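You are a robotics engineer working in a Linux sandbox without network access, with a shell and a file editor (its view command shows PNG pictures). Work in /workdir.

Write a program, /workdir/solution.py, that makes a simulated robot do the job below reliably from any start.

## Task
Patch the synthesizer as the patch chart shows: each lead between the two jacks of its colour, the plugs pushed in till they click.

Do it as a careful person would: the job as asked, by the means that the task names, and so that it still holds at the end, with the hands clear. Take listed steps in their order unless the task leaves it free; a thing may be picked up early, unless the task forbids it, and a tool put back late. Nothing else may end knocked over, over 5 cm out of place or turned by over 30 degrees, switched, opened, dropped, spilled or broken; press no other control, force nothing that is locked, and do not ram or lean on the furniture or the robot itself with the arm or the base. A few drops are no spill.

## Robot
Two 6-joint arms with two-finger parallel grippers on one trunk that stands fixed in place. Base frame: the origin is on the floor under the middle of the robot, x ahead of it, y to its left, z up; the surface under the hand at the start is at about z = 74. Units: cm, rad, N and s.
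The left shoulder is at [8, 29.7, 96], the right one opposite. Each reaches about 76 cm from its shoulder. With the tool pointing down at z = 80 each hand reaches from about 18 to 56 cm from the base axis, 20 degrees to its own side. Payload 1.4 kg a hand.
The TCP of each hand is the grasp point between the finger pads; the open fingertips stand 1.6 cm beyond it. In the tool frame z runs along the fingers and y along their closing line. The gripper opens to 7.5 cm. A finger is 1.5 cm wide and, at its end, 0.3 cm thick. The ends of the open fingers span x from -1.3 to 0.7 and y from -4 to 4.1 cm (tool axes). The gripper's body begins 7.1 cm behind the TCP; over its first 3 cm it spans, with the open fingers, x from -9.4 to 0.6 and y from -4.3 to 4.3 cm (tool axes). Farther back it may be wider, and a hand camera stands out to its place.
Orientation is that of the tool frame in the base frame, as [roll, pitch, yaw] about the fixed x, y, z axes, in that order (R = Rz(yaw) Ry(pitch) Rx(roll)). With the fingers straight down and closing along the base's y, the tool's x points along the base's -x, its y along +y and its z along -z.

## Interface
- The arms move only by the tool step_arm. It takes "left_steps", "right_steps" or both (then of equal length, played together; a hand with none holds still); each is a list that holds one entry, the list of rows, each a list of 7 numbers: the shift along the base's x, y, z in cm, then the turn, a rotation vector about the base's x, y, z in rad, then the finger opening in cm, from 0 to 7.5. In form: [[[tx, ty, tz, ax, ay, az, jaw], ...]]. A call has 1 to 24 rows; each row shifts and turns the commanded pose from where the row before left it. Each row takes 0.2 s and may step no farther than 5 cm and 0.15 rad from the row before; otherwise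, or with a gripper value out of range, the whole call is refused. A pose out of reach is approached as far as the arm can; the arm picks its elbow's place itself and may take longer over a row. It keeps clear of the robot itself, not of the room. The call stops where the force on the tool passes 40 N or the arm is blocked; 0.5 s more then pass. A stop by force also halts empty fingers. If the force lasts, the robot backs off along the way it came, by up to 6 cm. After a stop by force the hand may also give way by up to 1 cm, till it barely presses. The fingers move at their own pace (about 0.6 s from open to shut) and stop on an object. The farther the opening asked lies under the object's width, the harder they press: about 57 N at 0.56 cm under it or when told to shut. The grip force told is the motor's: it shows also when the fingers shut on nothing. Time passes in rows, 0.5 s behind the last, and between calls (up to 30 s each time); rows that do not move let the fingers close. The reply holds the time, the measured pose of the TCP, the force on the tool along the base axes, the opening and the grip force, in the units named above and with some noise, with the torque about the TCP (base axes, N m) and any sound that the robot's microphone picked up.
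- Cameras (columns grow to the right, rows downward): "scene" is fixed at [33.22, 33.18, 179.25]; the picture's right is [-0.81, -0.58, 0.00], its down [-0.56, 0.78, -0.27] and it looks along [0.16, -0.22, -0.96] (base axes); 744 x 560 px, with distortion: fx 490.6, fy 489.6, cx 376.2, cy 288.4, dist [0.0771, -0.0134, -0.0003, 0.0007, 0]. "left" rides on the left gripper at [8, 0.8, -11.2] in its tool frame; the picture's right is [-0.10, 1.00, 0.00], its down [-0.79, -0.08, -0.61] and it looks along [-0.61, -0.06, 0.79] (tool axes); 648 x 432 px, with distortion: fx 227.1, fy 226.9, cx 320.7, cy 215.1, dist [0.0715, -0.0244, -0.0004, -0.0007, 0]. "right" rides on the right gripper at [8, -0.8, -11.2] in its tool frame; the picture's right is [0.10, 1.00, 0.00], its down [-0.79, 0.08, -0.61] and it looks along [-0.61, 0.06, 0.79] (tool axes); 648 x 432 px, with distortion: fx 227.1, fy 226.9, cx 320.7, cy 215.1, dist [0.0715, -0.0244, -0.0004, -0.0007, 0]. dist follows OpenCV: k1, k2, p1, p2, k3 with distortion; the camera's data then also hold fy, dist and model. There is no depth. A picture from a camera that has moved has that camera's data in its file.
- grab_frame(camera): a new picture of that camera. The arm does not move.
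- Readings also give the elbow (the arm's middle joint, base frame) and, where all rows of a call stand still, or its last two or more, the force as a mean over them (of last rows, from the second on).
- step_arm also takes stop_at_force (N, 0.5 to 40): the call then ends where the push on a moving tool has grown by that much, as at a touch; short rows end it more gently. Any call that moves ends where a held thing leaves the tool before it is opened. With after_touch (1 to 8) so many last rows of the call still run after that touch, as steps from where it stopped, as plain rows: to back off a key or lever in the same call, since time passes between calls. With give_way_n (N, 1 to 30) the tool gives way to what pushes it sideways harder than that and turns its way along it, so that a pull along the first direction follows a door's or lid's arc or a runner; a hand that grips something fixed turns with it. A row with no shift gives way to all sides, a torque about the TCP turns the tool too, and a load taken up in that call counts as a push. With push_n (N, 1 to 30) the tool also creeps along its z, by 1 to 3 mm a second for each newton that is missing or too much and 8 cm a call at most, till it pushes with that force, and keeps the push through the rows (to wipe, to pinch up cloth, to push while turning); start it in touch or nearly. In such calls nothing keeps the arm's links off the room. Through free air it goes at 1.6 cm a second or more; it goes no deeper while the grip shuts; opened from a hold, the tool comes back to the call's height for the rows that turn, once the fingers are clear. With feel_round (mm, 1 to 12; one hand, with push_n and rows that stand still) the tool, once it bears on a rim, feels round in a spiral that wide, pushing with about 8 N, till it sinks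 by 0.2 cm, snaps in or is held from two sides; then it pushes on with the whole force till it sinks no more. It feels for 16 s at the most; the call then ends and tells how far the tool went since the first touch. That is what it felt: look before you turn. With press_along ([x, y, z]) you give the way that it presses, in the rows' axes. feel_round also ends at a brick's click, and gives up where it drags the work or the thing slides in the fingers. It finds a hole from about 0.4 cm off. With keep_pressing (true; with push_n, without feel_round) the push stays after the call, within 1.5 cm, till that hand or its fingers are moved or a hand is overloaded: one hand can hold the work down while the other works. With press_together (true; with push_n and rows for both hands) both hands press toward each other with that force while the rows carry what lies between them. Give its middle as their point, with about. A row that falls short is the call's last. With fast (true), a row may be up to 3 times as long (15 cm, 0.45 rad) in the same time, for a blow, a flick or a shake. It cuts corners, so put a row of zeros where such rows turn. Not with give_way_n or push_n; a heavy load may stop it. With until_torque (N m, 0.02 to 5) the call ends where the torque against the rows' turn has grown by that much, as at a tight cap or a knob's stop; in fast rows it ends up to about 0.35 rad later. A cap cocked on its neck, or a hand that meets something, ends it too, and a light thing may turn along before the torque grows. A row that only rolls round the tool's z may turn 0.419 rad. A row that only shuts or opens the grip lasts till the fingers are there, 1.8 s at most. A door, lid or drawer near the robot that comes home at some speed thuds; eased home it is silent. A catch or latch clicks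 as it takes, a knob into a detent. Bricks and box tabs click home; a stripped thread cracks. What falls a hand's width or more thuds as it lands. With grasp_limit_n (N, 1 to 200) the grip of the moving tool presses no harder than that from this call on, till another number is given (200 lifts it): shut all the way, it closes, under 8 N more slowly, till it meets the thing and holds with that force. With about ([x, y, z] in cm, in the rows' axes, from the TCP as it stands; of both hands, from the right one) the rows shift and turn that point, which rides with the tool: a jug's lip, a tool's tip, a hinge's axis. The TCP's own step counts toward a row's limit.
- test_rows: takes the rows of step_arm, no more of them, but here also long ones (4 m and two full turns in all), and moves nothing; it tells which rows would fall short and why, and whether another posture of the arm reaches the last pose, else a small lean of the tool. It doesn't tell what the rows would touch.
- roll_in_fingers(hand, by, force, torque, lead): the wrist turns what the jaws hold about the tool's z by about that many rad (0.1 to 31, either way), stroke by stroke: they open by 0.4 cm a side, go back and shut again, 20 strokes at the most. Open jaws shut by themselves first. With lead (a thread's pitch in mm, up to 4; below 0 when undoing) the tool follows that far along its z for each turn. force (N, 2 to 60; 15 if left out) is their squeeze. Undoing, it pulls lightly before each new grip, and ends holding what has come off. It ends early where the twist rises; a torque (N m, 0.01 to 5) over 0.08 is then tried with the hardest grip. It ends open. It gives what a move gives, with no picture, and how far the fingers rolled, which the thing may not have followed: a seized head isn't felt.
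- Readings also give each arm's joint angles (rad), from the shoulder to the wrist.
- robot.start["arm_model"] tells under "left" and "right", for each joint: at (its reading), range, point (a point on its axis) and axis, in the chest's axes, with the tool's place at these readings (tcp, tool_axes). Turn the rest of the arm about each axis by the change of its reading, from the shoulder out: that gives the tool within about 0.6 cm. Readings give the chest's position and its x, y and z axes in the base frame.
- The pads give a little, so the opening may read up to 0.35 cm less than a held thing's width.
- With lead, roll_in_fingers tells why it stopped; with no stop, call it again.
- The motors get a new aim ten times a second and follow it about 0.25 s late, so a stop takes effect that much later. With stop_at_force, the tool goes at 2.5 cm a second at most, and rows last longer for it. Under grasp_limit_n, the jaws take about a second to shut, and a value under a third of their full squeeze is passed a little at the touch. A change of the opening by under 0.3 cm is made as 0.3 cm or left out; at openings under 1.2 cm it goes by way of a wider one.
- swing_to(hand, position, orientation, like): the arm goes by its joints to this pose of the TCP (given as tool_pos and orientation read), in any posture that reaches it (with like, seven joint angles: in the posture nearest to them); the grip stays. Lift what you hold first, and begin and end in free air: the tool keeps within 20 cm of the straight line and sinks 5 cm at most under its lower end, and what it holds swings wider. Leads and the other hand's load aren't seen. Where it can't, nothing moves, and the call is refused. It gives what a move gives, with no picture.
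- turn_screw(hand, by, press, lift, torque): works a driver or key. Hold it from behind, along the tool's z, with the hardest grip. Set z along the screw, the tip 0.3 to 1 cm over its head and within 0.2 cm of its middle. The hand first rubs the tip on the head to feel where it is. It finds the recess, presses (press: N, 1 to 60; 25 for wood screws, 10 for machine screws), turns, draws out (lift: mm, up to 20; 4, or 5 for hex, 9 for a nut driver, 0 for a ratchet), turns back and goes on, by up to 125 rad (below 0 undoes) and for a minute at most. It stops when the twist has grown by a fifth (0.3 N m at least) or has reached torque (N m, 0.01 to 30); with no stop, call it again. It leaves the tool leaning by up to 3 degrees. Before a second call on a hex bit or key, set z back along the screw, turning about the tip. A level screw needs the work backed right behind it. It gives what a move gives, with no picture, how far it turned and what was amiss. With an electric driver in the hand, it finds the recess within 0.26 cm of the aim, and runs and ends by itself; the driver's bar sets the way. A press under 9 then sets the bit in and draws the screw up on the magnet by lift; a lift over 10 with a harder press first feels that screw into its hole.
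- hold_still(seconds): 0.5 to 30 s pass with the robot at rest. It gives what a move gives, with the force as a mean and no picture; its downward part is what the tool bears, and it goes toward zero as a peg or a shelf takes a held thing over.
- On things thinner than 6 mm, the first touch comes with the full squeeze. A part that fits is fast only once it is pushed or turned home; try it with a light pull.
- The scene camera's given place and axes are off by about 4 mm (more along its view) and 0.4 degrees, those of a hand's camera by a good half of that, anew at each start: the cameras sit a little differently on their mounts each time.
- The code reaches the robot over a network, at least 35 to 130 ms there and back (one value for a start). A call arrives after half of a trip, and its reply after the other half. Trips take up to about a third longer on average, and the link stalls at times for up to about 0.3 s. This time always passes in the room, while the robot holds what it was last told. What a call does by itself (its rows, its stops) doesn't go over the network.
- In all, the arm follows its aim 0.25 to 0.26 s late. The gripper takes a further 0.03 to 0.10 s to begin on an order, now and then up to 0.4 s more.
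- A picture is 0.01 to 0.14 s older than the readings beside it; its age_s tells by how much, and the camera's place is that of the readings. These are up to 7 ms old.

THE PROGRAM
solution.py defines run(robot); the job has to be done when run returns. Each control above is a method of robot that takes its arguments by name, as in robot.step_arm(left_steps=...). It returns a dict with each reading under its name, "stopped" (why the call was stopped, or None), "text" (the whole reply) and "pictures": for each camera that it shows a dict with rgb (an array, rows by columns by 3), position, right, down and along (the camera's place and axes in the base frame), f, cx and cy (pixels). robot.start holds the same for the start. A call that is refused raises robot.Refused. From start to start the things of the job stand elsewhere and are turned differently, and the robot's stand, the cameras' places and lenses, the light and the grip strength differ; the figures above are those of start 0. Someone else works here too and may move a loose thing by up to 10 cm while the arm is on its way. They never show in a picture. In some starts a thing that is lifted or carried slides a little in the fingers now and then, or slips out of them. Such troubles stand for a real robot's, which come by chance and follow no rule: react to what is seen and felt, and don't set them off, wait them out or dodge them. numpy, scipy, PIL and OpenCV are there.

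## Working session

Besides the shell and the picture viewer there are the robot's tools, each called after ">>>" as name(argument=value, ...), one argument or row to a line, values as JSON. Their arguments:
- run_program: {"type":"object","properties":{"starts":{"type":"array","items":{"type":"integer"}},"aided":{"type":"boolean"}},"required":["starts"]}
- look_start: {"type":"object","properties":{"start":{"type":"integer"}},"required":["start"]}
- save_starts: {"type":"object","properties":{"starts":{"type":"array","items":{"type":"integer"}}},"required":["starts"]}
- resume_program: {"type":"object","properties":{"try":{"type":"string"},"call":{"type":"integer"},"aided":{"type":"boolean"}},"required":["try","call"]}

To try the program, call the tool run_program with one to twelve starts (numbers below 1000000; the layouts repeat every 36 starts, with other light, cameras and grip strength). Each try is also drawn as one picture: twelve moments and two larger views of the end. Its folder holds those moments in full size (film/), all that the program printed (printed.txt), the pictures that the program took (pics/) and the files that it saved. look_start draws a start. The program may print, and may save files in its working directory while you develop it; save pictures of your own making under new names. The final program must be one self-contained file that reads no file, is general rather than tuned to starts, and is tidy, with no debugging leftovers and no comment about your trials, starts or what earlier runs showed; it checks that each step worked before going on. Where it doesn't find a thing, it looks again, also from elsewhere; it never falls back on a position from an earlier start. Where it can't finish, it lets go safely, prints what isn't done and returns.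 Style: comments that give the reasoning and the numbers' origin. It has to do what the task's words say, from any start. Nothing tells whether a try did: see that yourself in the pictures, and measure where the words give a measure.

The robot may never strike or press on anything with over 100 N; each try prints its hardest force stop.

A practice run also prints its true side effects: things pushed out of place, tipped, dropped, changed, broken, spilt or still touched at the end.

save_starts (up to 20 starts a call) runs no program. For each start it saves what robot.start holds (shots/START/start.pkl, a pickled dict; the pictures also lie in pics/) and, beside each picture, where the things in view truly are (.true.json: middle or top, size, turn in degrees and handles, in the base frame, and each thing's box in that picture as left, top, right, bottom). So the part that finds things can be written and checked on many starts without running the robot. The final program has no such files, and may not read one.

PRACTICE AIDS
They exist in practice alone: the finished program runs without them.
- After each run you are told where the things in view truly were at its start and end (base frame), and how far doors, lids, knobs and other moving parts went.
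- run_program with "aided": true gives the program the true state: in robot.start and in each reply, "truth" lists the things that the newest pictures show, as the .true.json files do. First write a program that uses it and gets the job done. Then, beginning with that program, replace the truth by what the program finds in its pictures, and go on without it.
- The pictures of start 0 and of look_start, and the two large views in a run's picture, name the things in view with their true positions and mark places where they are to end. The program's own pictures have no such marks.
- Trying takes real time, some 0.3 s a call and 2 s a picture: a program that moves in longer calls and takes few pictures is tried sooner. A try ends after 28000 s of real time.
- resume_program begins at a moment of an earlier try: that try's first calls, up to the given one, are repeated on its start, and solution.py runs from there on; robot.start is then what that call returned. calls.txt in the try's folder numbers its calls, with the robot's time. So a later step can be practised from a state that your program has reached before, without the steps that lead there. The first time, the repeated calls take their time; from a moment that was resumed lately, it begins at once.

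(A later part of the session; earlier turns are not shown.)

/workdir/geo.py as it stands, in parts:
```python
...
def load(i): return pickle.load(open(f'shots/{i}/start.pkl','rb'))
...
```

View /workdir/v/osheet0.jpg

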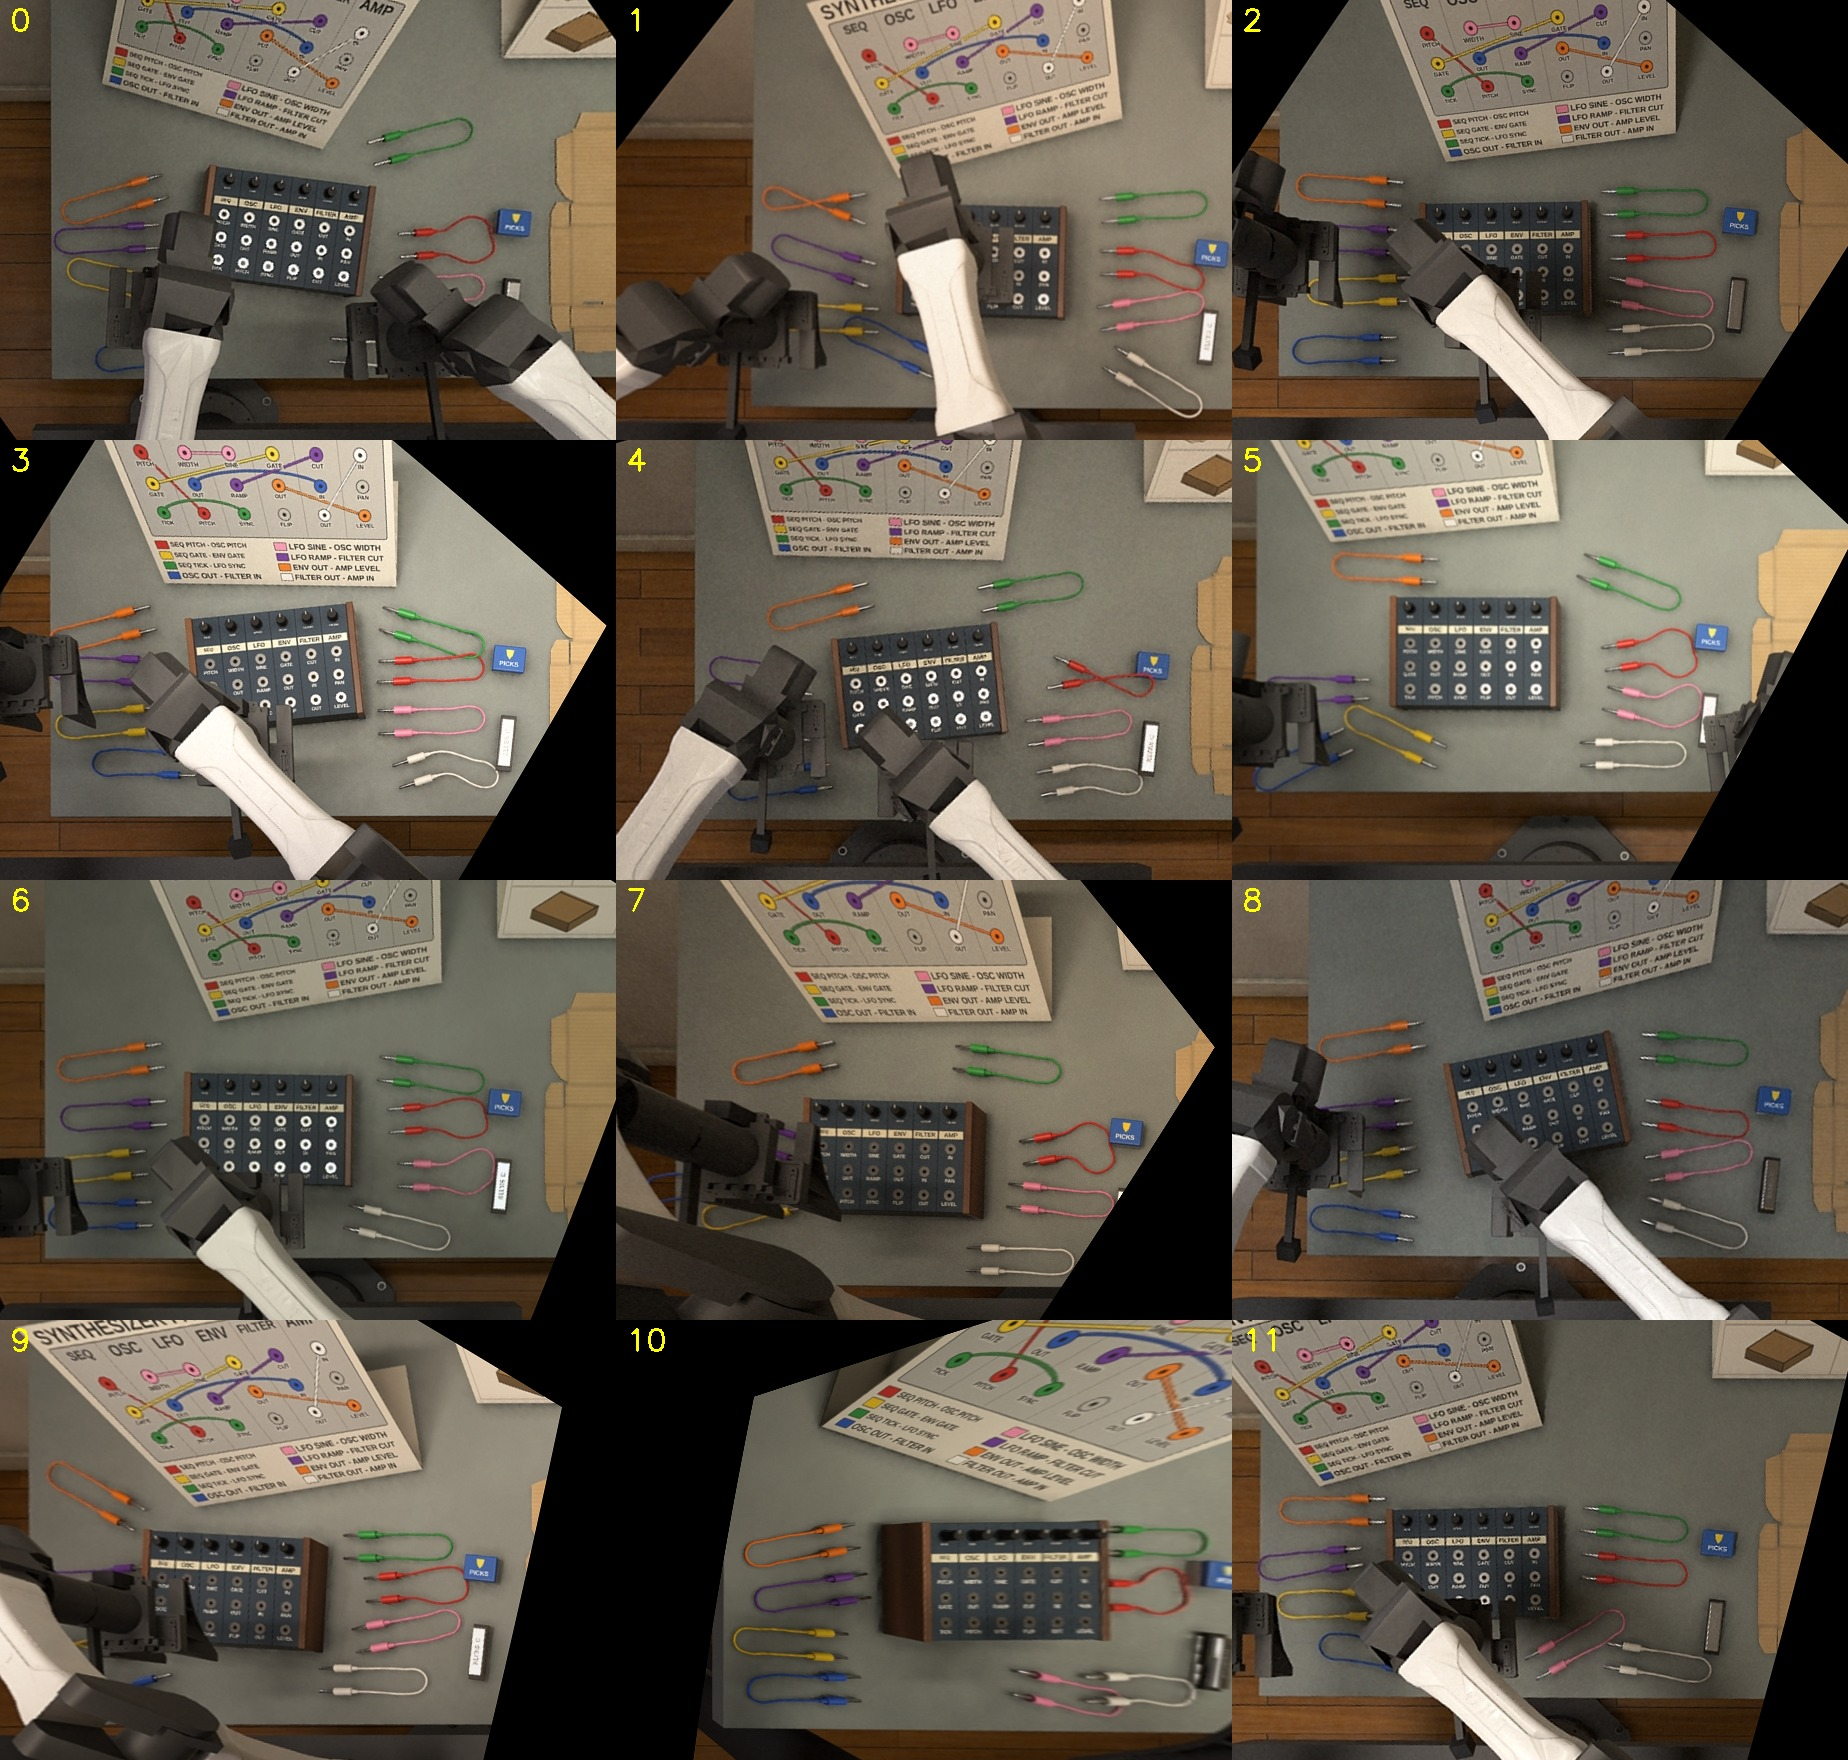

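View /workdir/v/osheet1.jpg

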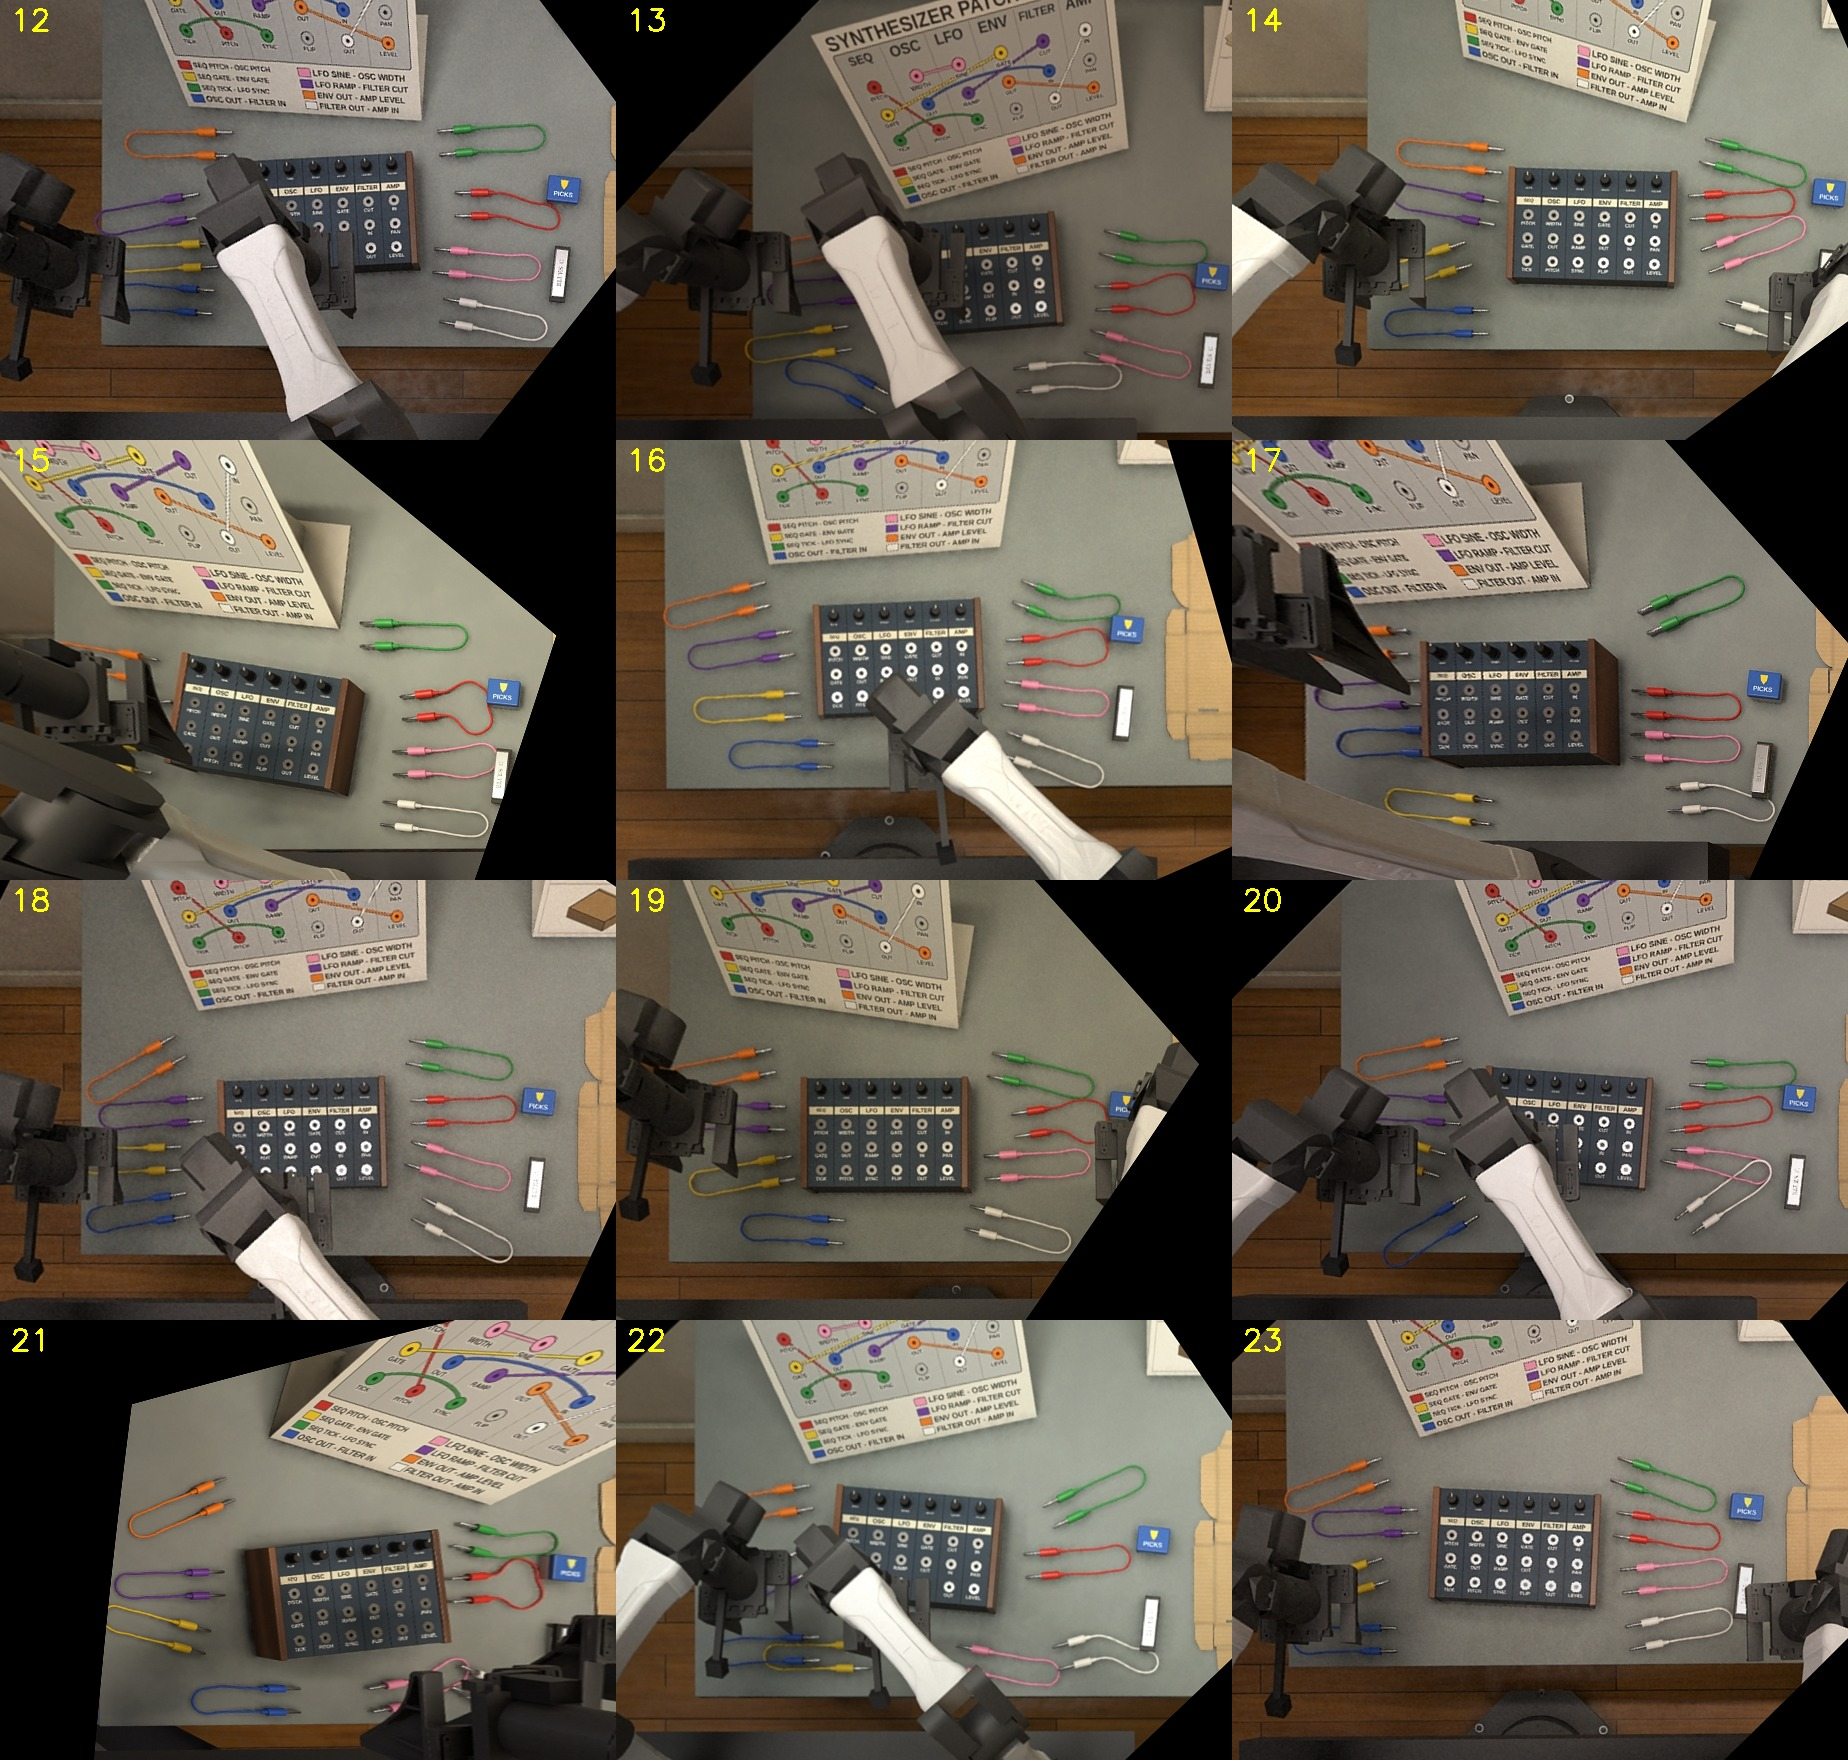

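View /workdir/v/osheet2.jpg

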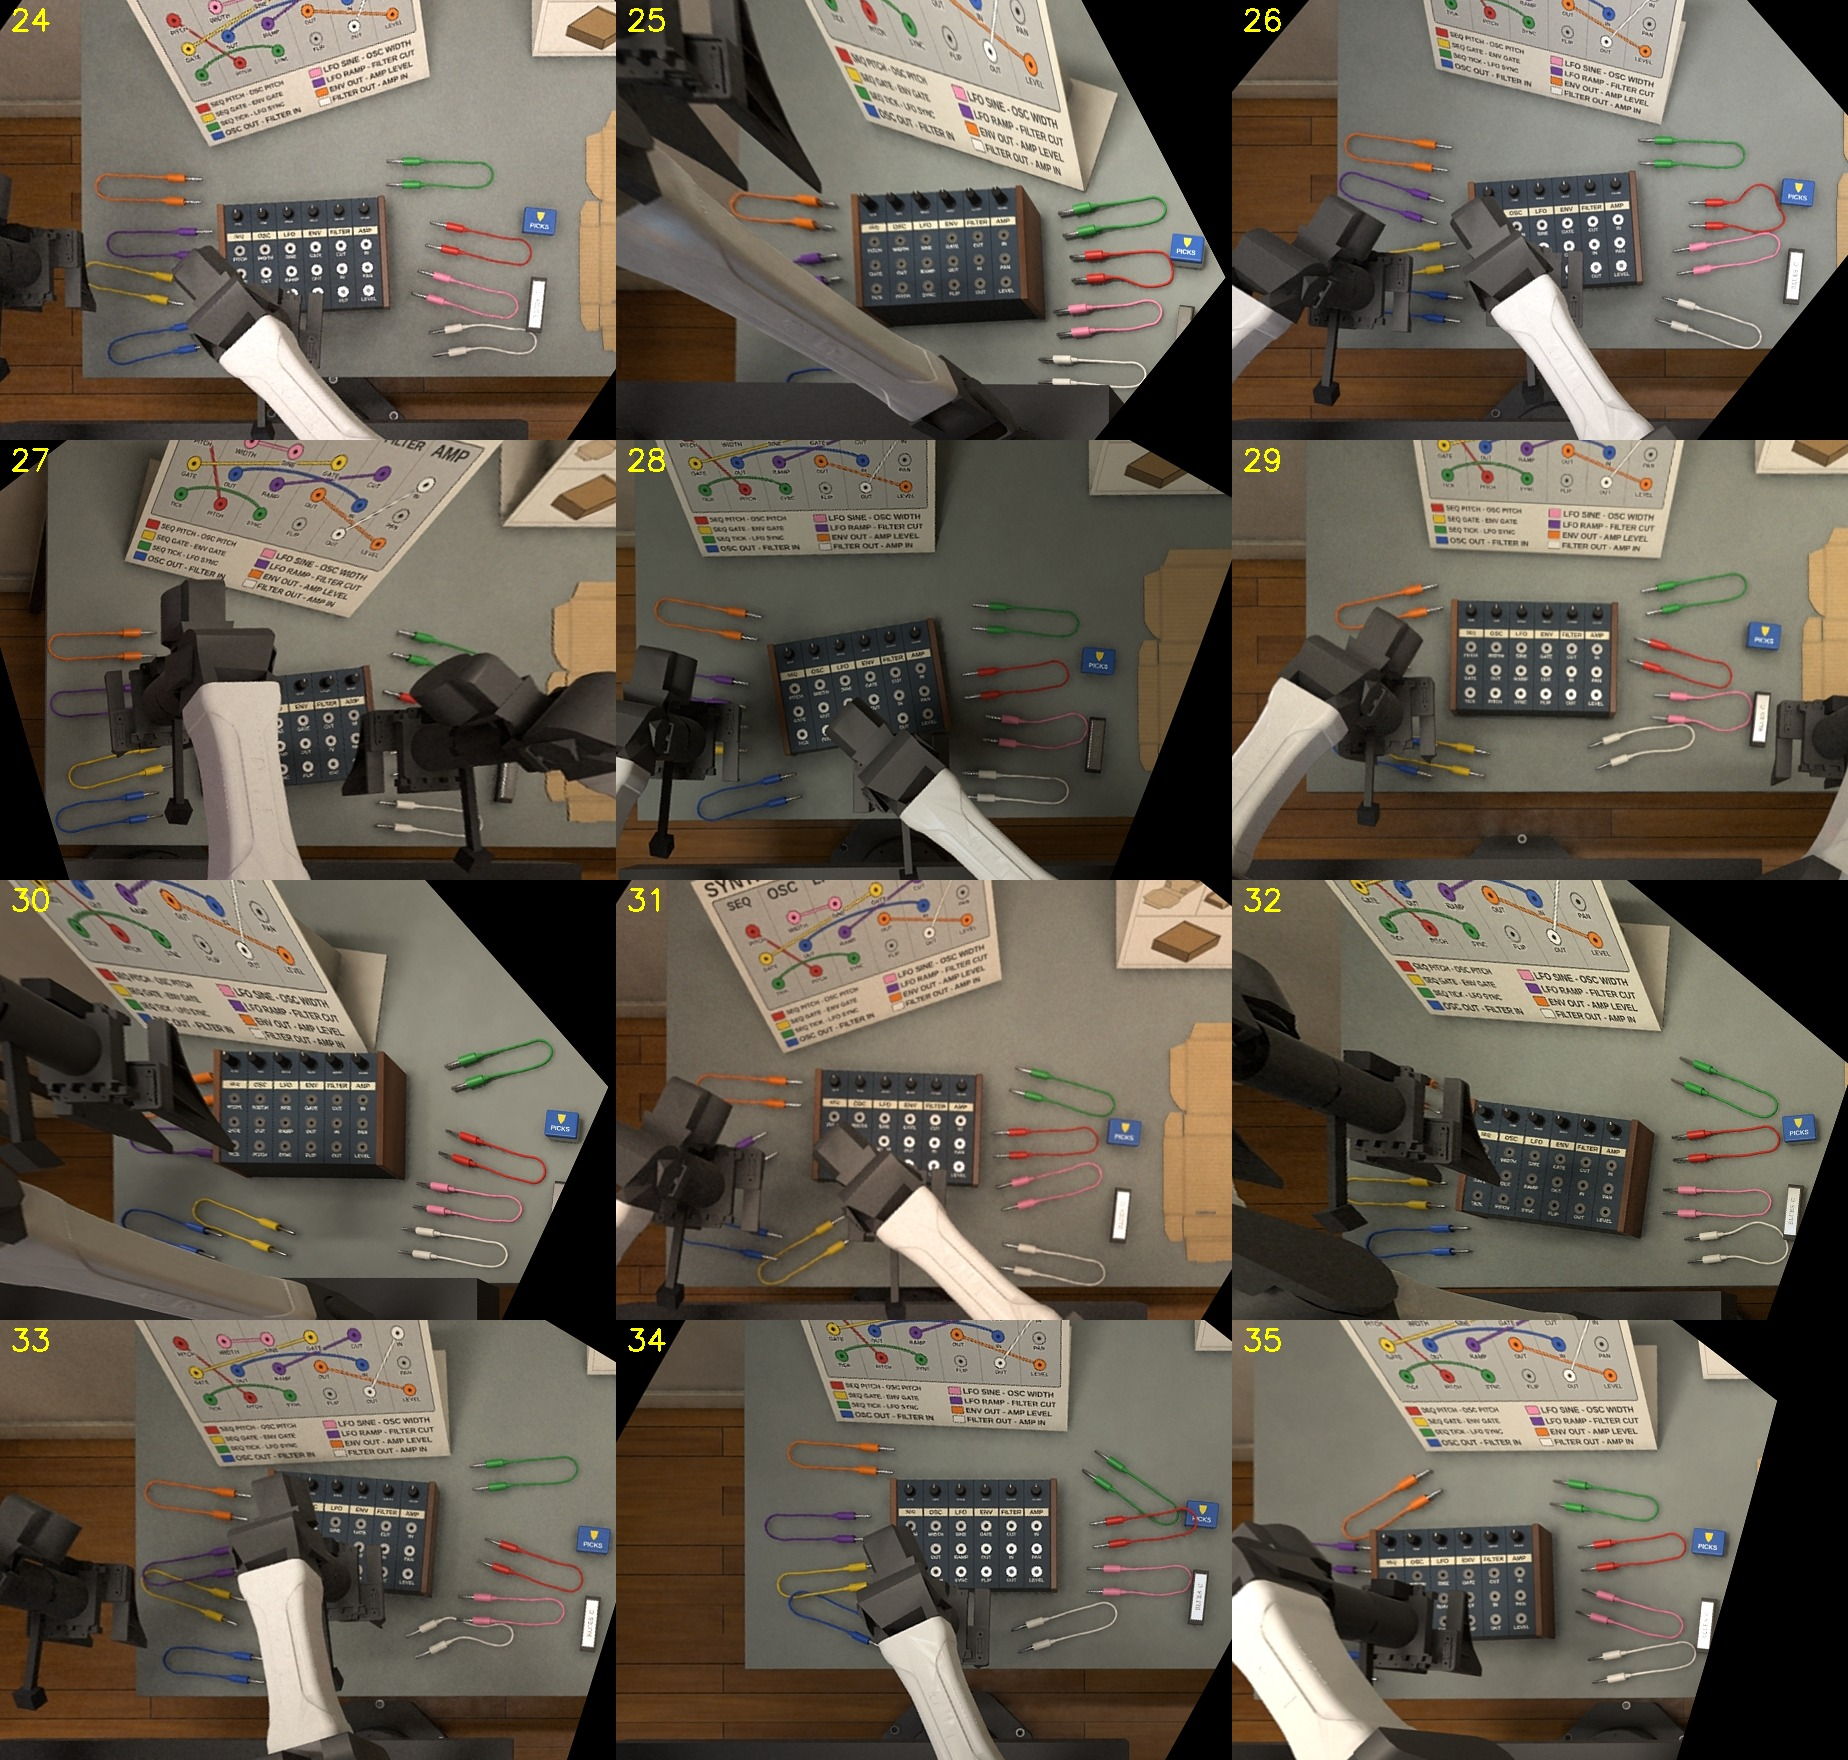

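```bash
cd /workdir; python3 - <<'E'
import json,collections
names=collections.Counter()
for i in range(36):
    for c in ['scene','left','right']:
        for t in json.load(open(f'shots/{i}/pics/000_{c}.true.json'))['things']: names[t['name']]+=1
print(names)
E
cat > solution.py <<'E'
import numpy as np, time, pickle, os, sys
from scipy.spatial.transform import Rotation as Rot
def run(robot):
    print(os.getcwd(), sys.version, [a for a in dir(robot) if not a.startswith('_')])
    s=robot.start
    print(s.keys())
    print(s.get('truth'))
    t=time.time()
    r=robot.step_arm(left_steps=[[[0,3,1,0,0,0,7.5]]*6],right_steps=[[[3,0.7,-1,0,0,0,7.5]]*6])
    print(time.time()-t, r.keys(), r['text'], list(r['pictures']))
    t=time.time()
    r=robot.grab_frame(camera='right')
    print(time.time()-t, r.keys(), r['text'], list(r['pictures']))
    print(r.get('truth'))
    t=time.time()
    r=robot.step_arm(right_steps=[[[0,-3,-1,0,0,0,7.5]]*7])
    print(time.time()-t, r['text'], list(r['pictures']))
    r=robot.grab_frame(camera='right')
    r=robot.grab_frame(camera='scene')
    print(r.get('truth'))
    t=time.time()
    r=robot.hold_still(seconds=10)
    print(time.time()-t, r['text'], list(r['pictures']))
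    r=robot.test_rows(right_steps=[[[30,0,0,0,0,0,7.5]]])
    print(r)
    r=robot.step_arm(right_steps=[[[0,0,0,0,0,0,1.4]]*3])
    print(r['text'])
    r=robot.grab_frame(camera='right')
E
```

```text
Counter({'red plug': 216, 'yellow plug': 216, 'green plug': 216, 'blue plug': 216, 'pink plug': 216, 'red patch lead': 108, 'yellow patch lead': 108, 'green patch lead': 108, 'blue patch lead': 108, 'pink patch lead': 108, 'purple patch lead': 108})
```

>>> run_program(
  starts=[0],
  aided=true,
)

```text
start 0: the program ran to its end; ended at 16 s after 9 calls; force stops 0; side effects: none; picture: runs/004_start0/film.png
truly, at the start (base frame, cm): red patch lead middle [48.6, -35.2, 74.3]; red plug middle [45.8, -26.0, 74.7], turned -27.0 degrees; red plug middle [49.9, -25.7, 74.7], turned -56.0 degrees; yellow patch lead middle [42.4, 32.2, 74.3]; yellow plug middle [38.0, 23.0, 74.7], turned -39.0 degrees; yellow plug middle [42.0, 22.0, 74.7], turned -95.0 degrees; green patch lead middle [67.8, -30.3, 74.3]; green plug middle [63.2, -21.3, 74.7], turned -14.0 degrees; green plug middle [67.3, -20.2, 74.7], turned -57.0 degrees; blue patch lead middle [27.7, 27.2, 74.3]; blue plug middle [26.3, 17.2, 74.7], turned -74.0 degrees; blue plug middle [30.5, 17.5, 74.7], turned -17.0 degrees; pink patch lead middle [39.9, -32.1, 74.3]; pink plug middle [37.7, -22.1, 74.7], turned -26.0 degrees; pink plug middle [41.9, -22.1, 74.7], turned -30.0 degrees; purple patch lead middle [48.9, 34.4, 74.3]
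truly, at the end (base frame, cm): red patch lead middle [48.6, -35.2, 74.3]; red plug middle [45.8, -26.0, 74.7], turned -27.0 degrees; red plug middle [49.9, -25.7, 74.7], turned -56.0 degrees; yellow patch lead middle [42.4, 32.2, 74.3]; yellow plug middle [38.0, 23.0, 74.7], turned -39.0 degrees; yellow plug middle [42.0, 22.0, 74.7], turned -95.0 degrees; green patch lead middle [67.8, -30.3, 74.3]; green plug middle [63.2, -21.3, 74.7], turned -14.0 degrees; green plug middle [67.3, -20.2, 74.7], turned -57.0 degrees; blue patch lead middle [27.7, 27.2, 74.3]; blue plug middle [26.3, 17.2, 74.7], turned -74.0 degrees; blue plug middle [30.5, 17.5, 74.7], turned -17.0 degrees; pink patch lead middle [39.9, -32.1, 74.3]; pink plug middle [37.7, -22.1, 74.7], turned -26.0 degrees; pink plug middle [41.9, -22.1, 74.7], turned -30.0 degrees; purple patch lead middle [48.9, 34.4, 74.3]
t_top_z': [74.0, 75.4]}, {'name': 'yellow plug', 'centre': [42.0, 22.0, 74.7], 'size': [1.4, 1.4, 7.2], 'yaw': -95.0, 'tilt': 90, 'foot_top_z': [74.0, 75.4]}, {'name': 'green patch lead', 'centre': [67.8, -30.3, 74.3], 'corners': [[64.1, -24.6, 74.7], [67.8, -35.9, 74.2], [70.5, -35.0, 74.2], [68.2, -23.5, 74.7]], 'top_z': 74.7}, {'name': 'green plug', 'centre': [63.2, -21.3, 74.7], 'size': [1.4, 1.4, 7.2], 'yaw': -14.0, 'tilt': 90, 'foot_top_z': [74.0, 75.4]}, {'name': 'green plug', 'centre': [67.3, -20.2, 74.7], 'size': [1.4, 1.4, 7.2], 'yaw': -57.0, 'tilt': 90, 'foot_top_z': [74.0, 75.4]}, {'name': 'blue patch lead', 'centre': [27.7, 27.2, 74.3], 'corners': [[25.6, 32.1, 74.2], [26.1, 20.6, 74.7], [30.3, 20.9, 74.7], [28.6, 32.3, 74.2]], 'top_z': 74.7}, {'name': 'blue plug', 'centre': [26.3, 17.2, 74.7], 'size': [1.4, 1.4, 7.2], 'yaw': -74.0, 'tilt': 90, 'foot_top_z': [74.0, 75.4]}, {'name':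 'blue plug', 'centre': [30.5, 17.5, 74.7], 'size': [1.4, 1.4, 7.2], 'yaw': -17.0, 'tilt': 90, 'foot_top_z': [74.0, 75.4]}, {'name': 'pink patch lead', 'centre': [39.9, -32.1, 74.3], 'corners': [[37.7, -25.5, 74.7], [38.5, -37.2, 74.2], [41.7, -37.1, 74.2], [41.9, -25.5, 74.7]], 'top_z': 74.7}, {'name': 'pink plug', 'centre': [37.7, -22.1, 74.7], 'size': [1.4, 1.4, 7.2], 'yaw': -26.0, 'tilt': 90, 'foot_top_z': [74.0, 75.4]}, {'name': 'pink plug', 'centre': [41.9, -22.1, 74.7], 'size': [1.4, 1.4, 7.2], 'yaw': -30.0, 'tilt': 90, 'foot_top_z': [74.0, 75.4]}, {'name': 'purple patch lead', 'centre': [48.9, 34.4, 74.3], 'corners': [[47.3, 39.6, 74.2], [47.1, 27.7, 74.7], [51.3, 27.9, 74.7], [50.2, 39.9, 74.2]], 'top_z': 74.7}], 'pictures': {}}
t: 15.8
left_tool_pos: [30.59, 31.29, 103.57]
left_orientation: [3.133, 0.01, 3.141]
left_ft_force: [0.2, 0.7, -0.7]
left_mean force: [0.19, 0.08, -0.39]
left_wrist_torque: [0.02, -0.02, -0.02]
left_grip_width: 7.49
left_grasp_force: 0.0
left_joint angles: [-0.04, 0.08, 0.0, 1.518, 1.532, 1.58, -0.04]
left_elbow: [10.1, 30.19, 122.3]
right_tool_pos: [35.57, -25.12, 87.58]
right_orientation: [-3.138, 0.002, -3.141]
right_ft_force: [-0.7, -0.2, 0.2]
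right_mean force: [0.28, -0.34, -0.27]
right_wrist_torque: [0.02, -0.02, 0.01]
right_grip_width: 1.41
right_grasp_force: 0.0
right_joint angles: [0.143, 0.34, 0.0, 1.847, 0.953, 1.574, 0.143]
right_elbow: [16.69, -28.41, 120.91]
right joints allow a turn about the tool's z of: [1.92, -2.269]
chest position: [-0.0, 0.01, 96.01]
chest axes: [[1.0, 0.0, 0.0], [0.0, 1.0, 0.0], [0.0, 0.0, 1.0]]
```

```bash
cd /workdir/runs/004_start0; ls -R . | head -50; cat calls.txt; cut -c1-400 printed.txt | head -120
```

```text
.:
calls.txt
film
film.png
pics
printed.txt
solution.py

./film:
00_0s.png
01_0s.png
02_3s.png
03_3s.png
04_3s.png
05_3s.png
06_14s.png
07_14s.png
08_14s.png
09_14s.png
10_16s.png
11_16s.png

./pics:
000_left.json
000_left.png
000_right.json
000_right.png
000_scene.json
000_scene.png
002_right.json
002_right.png
004_right.json
004_right.png
005_scene.json
005_scene.png
010_right.json
010_right.png
1 1.2 s step_arm
2 1.3 s grab_frame
3 3.3 s step_arm
4 3.4 s grab_frame
5 3.5 s grab_frame
6 14.1 s hold_still
7 14.2 s test_rows
8 15.8 s step_arm
9 15.9 s grab_frame
/workdir/runs/004_start0 3.13.15 (main, Aug  5 2026, 12:25:43) [GCC 15.3.0] ['Refused', 'start']
dict_keys(['stopped', 'text', 't', 'left_tool_pos', 'left_orientation', 'left_ft_force', 'left_wrist_torque', 'left_grip_width', 'left_grasp_force', 'left_joint angles', 'left_elbow', 'right_tool_pos', 'right_orientation', 'right_ft_force', 'right_wrist_torque', 'right_grip_width', 'right_grasp_force', 'right_joint angles', 'right_elbow', 'chest position', 'chest axes', 'truth', 'pictures', 'arm_m
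[{'name': 'red patch lead', 'centre': [48.6, -35.2, 74.3], 'corners': [[46.0, -29.4, 74.7], [46.4, -39.6, 74.2], [52.4, -38.1, 74.2], [50.2, -29.1, 74.7]], 'top_z': 74.7}, {'name': 'red plug', 'centre': [45.8, -26.0, 74.7], 'size': [1.4, 1.4, 7.2], 'yaw': -27.0, 'tilt': 90, 'foot_top_z': [74.0, 75.4]}, {'name': 'red plug', 'centre': [49.9, -25.7, 74.7], 'size': [1.4, 1.4, 7.2], 'yaw': -56.0, 'tilt
1.5167572498321533 dict_keys(['stopped', 'text', 't', 'left_tool_pos', 'left_orientation', 'left_ft_force', 'left_wrist_torque', 'left_grip_width', 'left_grasp_force', 'left_joint angles', 'left_elbow', 'left hand out of reach, approached as far as the arm can', 'right_tool_pos', 'right_orientation', 'right_ft_force', 'right_wrist_torque', 'right_grip_width', 'right_grasp_force', 'right_joint angl
left_tool_pos: [30.57, 31.3, 103.53]
left_orientation: [3.133, 0.009, 3.141]
left_ft_force: [0.4, 0.2, -1.3]
left_wrist_torque: [0.05, -0.05, -0.01]
left_grip_width: 7.49
left_grasp_force: 0.1
left_joint angles: [-0.04, 0.08, 0.0, 1.52, 1.532, 1.58, -0.04]
left_elbow: [10.1, 30.19, 122.3]
left hand out of reach, approached as far as the arm can: row 3 (row 3: joint 4 at its end (1 is at the shoulder); short by 3.2 cm and 0.0 rad)
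right_tool_pos: [35.6, -4.06, 94.65]
right_orientation: [3.138, 0.005, -3.141]
right_ft_force: [-5.4, -3.6, -2.1]
right_wrist_torque: [0.0, -0.05, -0.01]
right_grip_width: 7.49
right_grasp_force: 0.0
right_joint angles: [0.651, 0.623, 0.0, 1.136, 1.375, 1.571, 0.651]
right_elbow: [19.92, -19.4, 117.4]
left joints allow a turn about the tool's z of: [2.094, -2.094]
right joints allow a turn about the tool's z of: [1.396, -2.793]
chest position: [-0.0, 0.01, 96.01]
chest axes: [[1.0, 0.0, 0.0], [0.0, 1.0, 0.0], [0.0, 0.0, 1.0]] []
1.252744436264038 dict_keys(['stopped', 'text', 'taken', 'truth', 'pictures']) taken ['right']
[{'name': 'red patch lead', 'centre': [48.6, -35.2, 74.3], 'corners': [[46.0, -29.4, 74.7], [46.4, -39.6, 74.2], [52.4, -38.1, 74.2], [50.2, -29.1, 74.7]], 'top_z': 74.7}, {'name': 'red plug', 'centre': [45.8, -26.0, 74.7], 'size': [1.4, 1.4, 7.2], 'yaw': -27.0, 'tilt': 90, 'foot_top_z': [74.0, 75.4]}, {'name': 'red plug', 'centre': [49.9, -25.7, 74.7], 'size': [1.4, 1.4, 7.2], 'yaw': -56.0, 'tilt
1.9624626636505127 t: 3.3
left_tool_pos: [30.58, 31.29, 103.54]
left_orientation: [3.133, 0.01, 3.141]
left_ft_force: [-0.6, -0.1, -1.3]
left_wrist_torque: [0.03, -0.04, 0.02]
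left_grip_width: 7.49
left_grasp_force: 0.0
left_joint angles: [-0.04, 0.08, 0.0, 1.52, 1.532, 1.58, -0.04]
left_elbow: [10.1, 30.19, 122.3]
right_tool_pos: [35.58, -25.21, 87.49]
right_orientation: [-3.14, 0.0, -3.141]
right_ft_force: [2.2, 0.4, 1.2]
right_wrist_torque: [-0.02, 0.05, -0.03]
right_grip_width: 7.49
right_grasp_force: 0.0
right_joint angles: [0.141, 0.344, 0.0, 1.847, 0.953, 1.573, 0.141]
right_elbow: [16.8, -28.5, 120.9]
right joints allow a turn about the tool's z of: [1.92, -2.269]
chest position: [-0.0, 0.01, 96.01]
chest axes: [[1.0, 0.0, 0.0], [0.0, 1.0, 0.0], [0.0, 0.0, 1.0]] []
[{'name': 'red patch lead', 'centre': [48.6, -35.2, 74.3], 'corners': [[46.0, -29.4, 74.7], [46.4, -39.6, 74.2], [52.4, -38.1, 74.2], [50.2, -29.1, 74.7]], 'top_z': 74.7}, {'name': 'red plug', 'centre': [45.8, -26.0, 74.7], 'size': [1.4, 1.4, 7.2], 'yaw': -27.0, 'tilt': 90, 'foot_top_z': [74.0, 75.4]}, {'name': 'red plug', 'centre': [49.9, -25.7, 74.7], 'size': [1.4, 1.4, 7.2], 'yaw': -56.0, 'tilt
8.118988037109375 t: 14.1
left_tool_pos: [30.59, 31.29, 103.57]
left_orientation: [3.133, 0.01, 3.141]
left_ft_force: [0.5, 0.3, -0.5]
left_mean force: [0.1, 0.02, -0.77]
left_wrist_torque: [0.01, -0.02, 0.0]
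left_grip_width: 7.49
left_grasp_force: 0.1
left_joint angles: [-0.04, 0.08, 0.0, 1.518, 1.532, 1.58, -0.04]
left_elbow: [10.1, 30.19, 122.3]
right_tool_pos: [35.54, -25.21, 87.5]
right_orientation: [-3.14, -0.002, -3.141]
right_ft_force: [1.0, 0.1, -0.4]
right_mean force: [1.82, 0.26, -0.2]
right_wrist_torque: [-0.07, 0.02, -0.02]
right_grip_width: 7.49
right_grasp_force: 0.0
right_joint angles: [0.141, 0.344, 0.0, 1.847, 0.953, 1.573, 0.141]
right_elbow: [16.8, -28.5, 120.9]
chest position: [-0.0, 0.01, 96.01]
chest axes: [[1.0, 0.0, 0.0], [0.0, 1.0, 0.0], [0.0, 0.0, 1.0]] []
{'stopped': None, 'text': 'right hand would fall short: row 1 (row 1: joint 4 at its end (1 is at the shoulder); short by 13.2 cm and 0.0 rad; no clear posture reaches the last pose from here)', 'right hand would fall short': 'row 1 (row 1: joint 4 at its end (1 is at the shoulder); short by 13.2 cm and 0.0 rad; no clear posture reaches the last pose from here)', 'truth': [{'name': 'red patch lead
t: 15.8
left_tool_pos: [30.59, 31.29, 103.57]
left_orientation: [3.133, 0.01, 3.141]
left_ft_force: [0.2, 0.7, -0.7]
left_mean force: [0.19, 0.08, -0.39]
left_wrist_torque: [0.02, -0.02, -0.02]
left_grip_width: 7.49
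left_grasp_force: 0.0
left_joint angles: [-0.04, 0.08, 0.0, 1.518, 1.532, 1.58, -0.04]
left_elbow: [10.1, 30.19, 122.3]
right_tool_pos: [35.57, -25.12, 87.58]
right_orientation: [-3.138, 0.002, -3.141]
right_ft_force: [-0.7, -0.2, 0.2]
right_mean force: [0.28, -0.34, -0.27]
right_wrist_torque: [0.02, -0.02, 0.01]
right_grip_width: 1.41
right_grasp_force: 0.0
right_joint angles: [0.143, 0.34, 0.0, 1.847, 0.953, 1.574, 0.143]
right_elbow: [16.69, -28.41, 120.91]
right joints allow a turn about the tool's z of: [1.92, -2.269]
chest position: [-0.0, 0.01, 96.01]
chest axes: [[1.0, 0.0, 0.0], [0.0, 1.0, 0.0], [0.0, 0.0, 1.0]]
```

View /workdir/runs/004_start0/film.png

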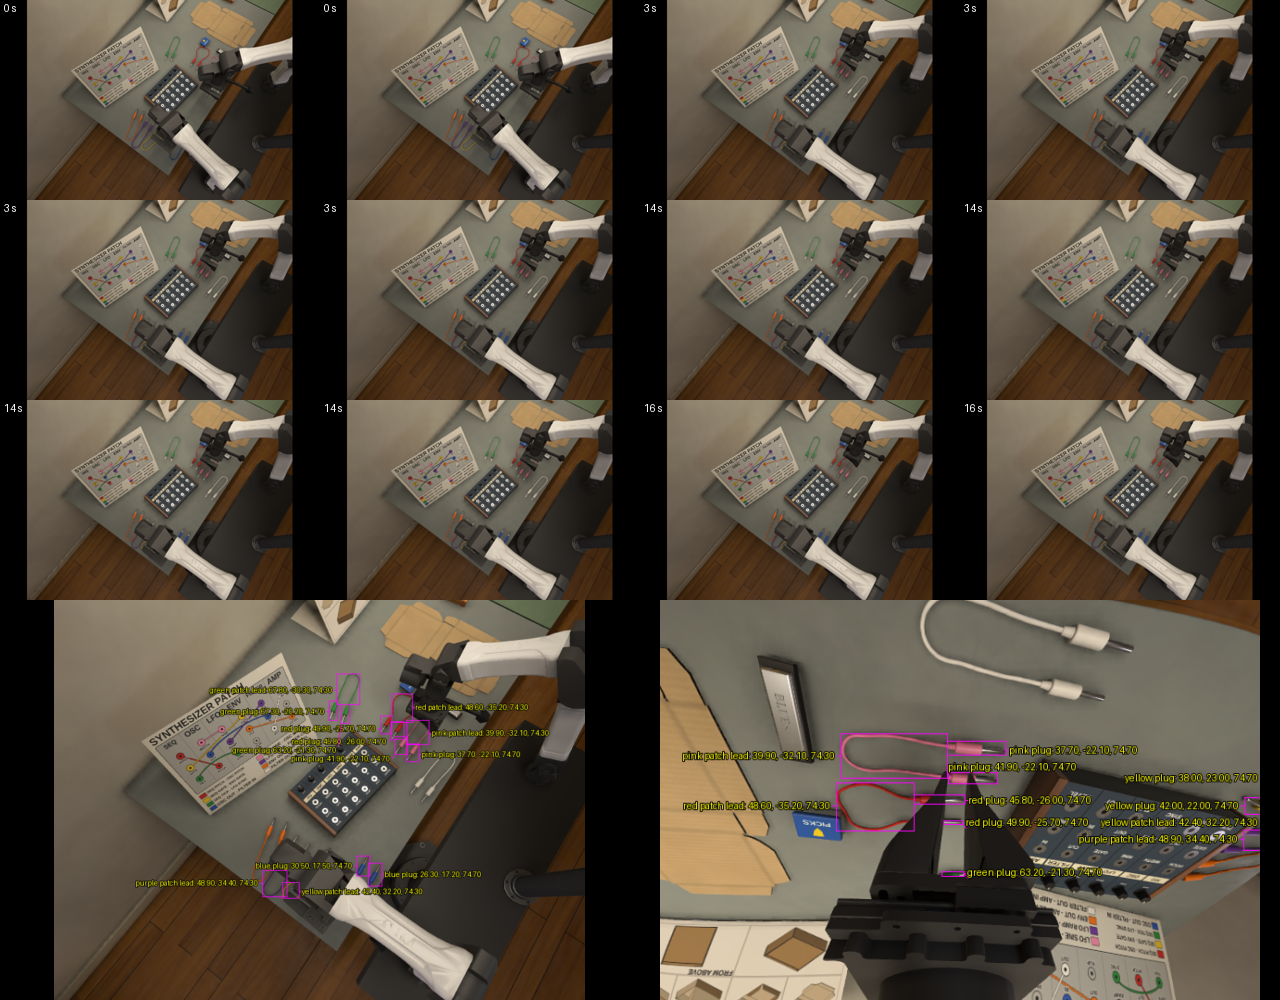

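```bash
cd /workdir; cat > crop.py <<'E'
import sys,cv2,numpy as np
# crop.py out scale cols file[:x0,y0,x1,y1] ...
out,sc,cols=sys.argv[1],float(sys.argv[2]),int(sys.argv[3]); ims=[]
for a in sys.argv[4:]:
    f,_,b=a.partition(':'); im=cv2.imread(f)
    if b: x0,y0,x1,y1=map(int,b.split(',')); im=im[y0:y1,x0:x1]
    im=cv2.resize(im,None,fx=sc,fy=sc,interpolation=cv2.INTER_CUBIC if sc>1 else cv2.INTER_AREA)
    cv2.putText(im,f.split('/')[-1][:-4],(4,14),0,0.5,(0,255,255),1); ims.append(im)
H=max(i.shape[0] for i in ims); W=max(i.shape[1] for i in ims)
ims=[cv2.copyMakeBorder(i,0,H-i.shape[0],0,W-i.shape[1],0) for i in ims]
while len(ims)%cols: ims.append(np.zeros_like(ims[0]))
cv2.imwrite(out,np.vstack([np.hstack(ims[k:k+cols]) for k in range(0,len(ims),cols)]),[1,90])
E
python3 crop.py v/a.jpg 1.5 2 runs/004_start0/pics/002_right.png runs/004_start0/pics/004_right.png runs/004_start0/pics/010_right.png runs/004_start0/pics/010_right.png:300,0,520,130; python3 crop.py v/b.jpg 5 1 runs/004_start0/pics/010_right.png:260,0,520,200
```

```text
(no output)
```

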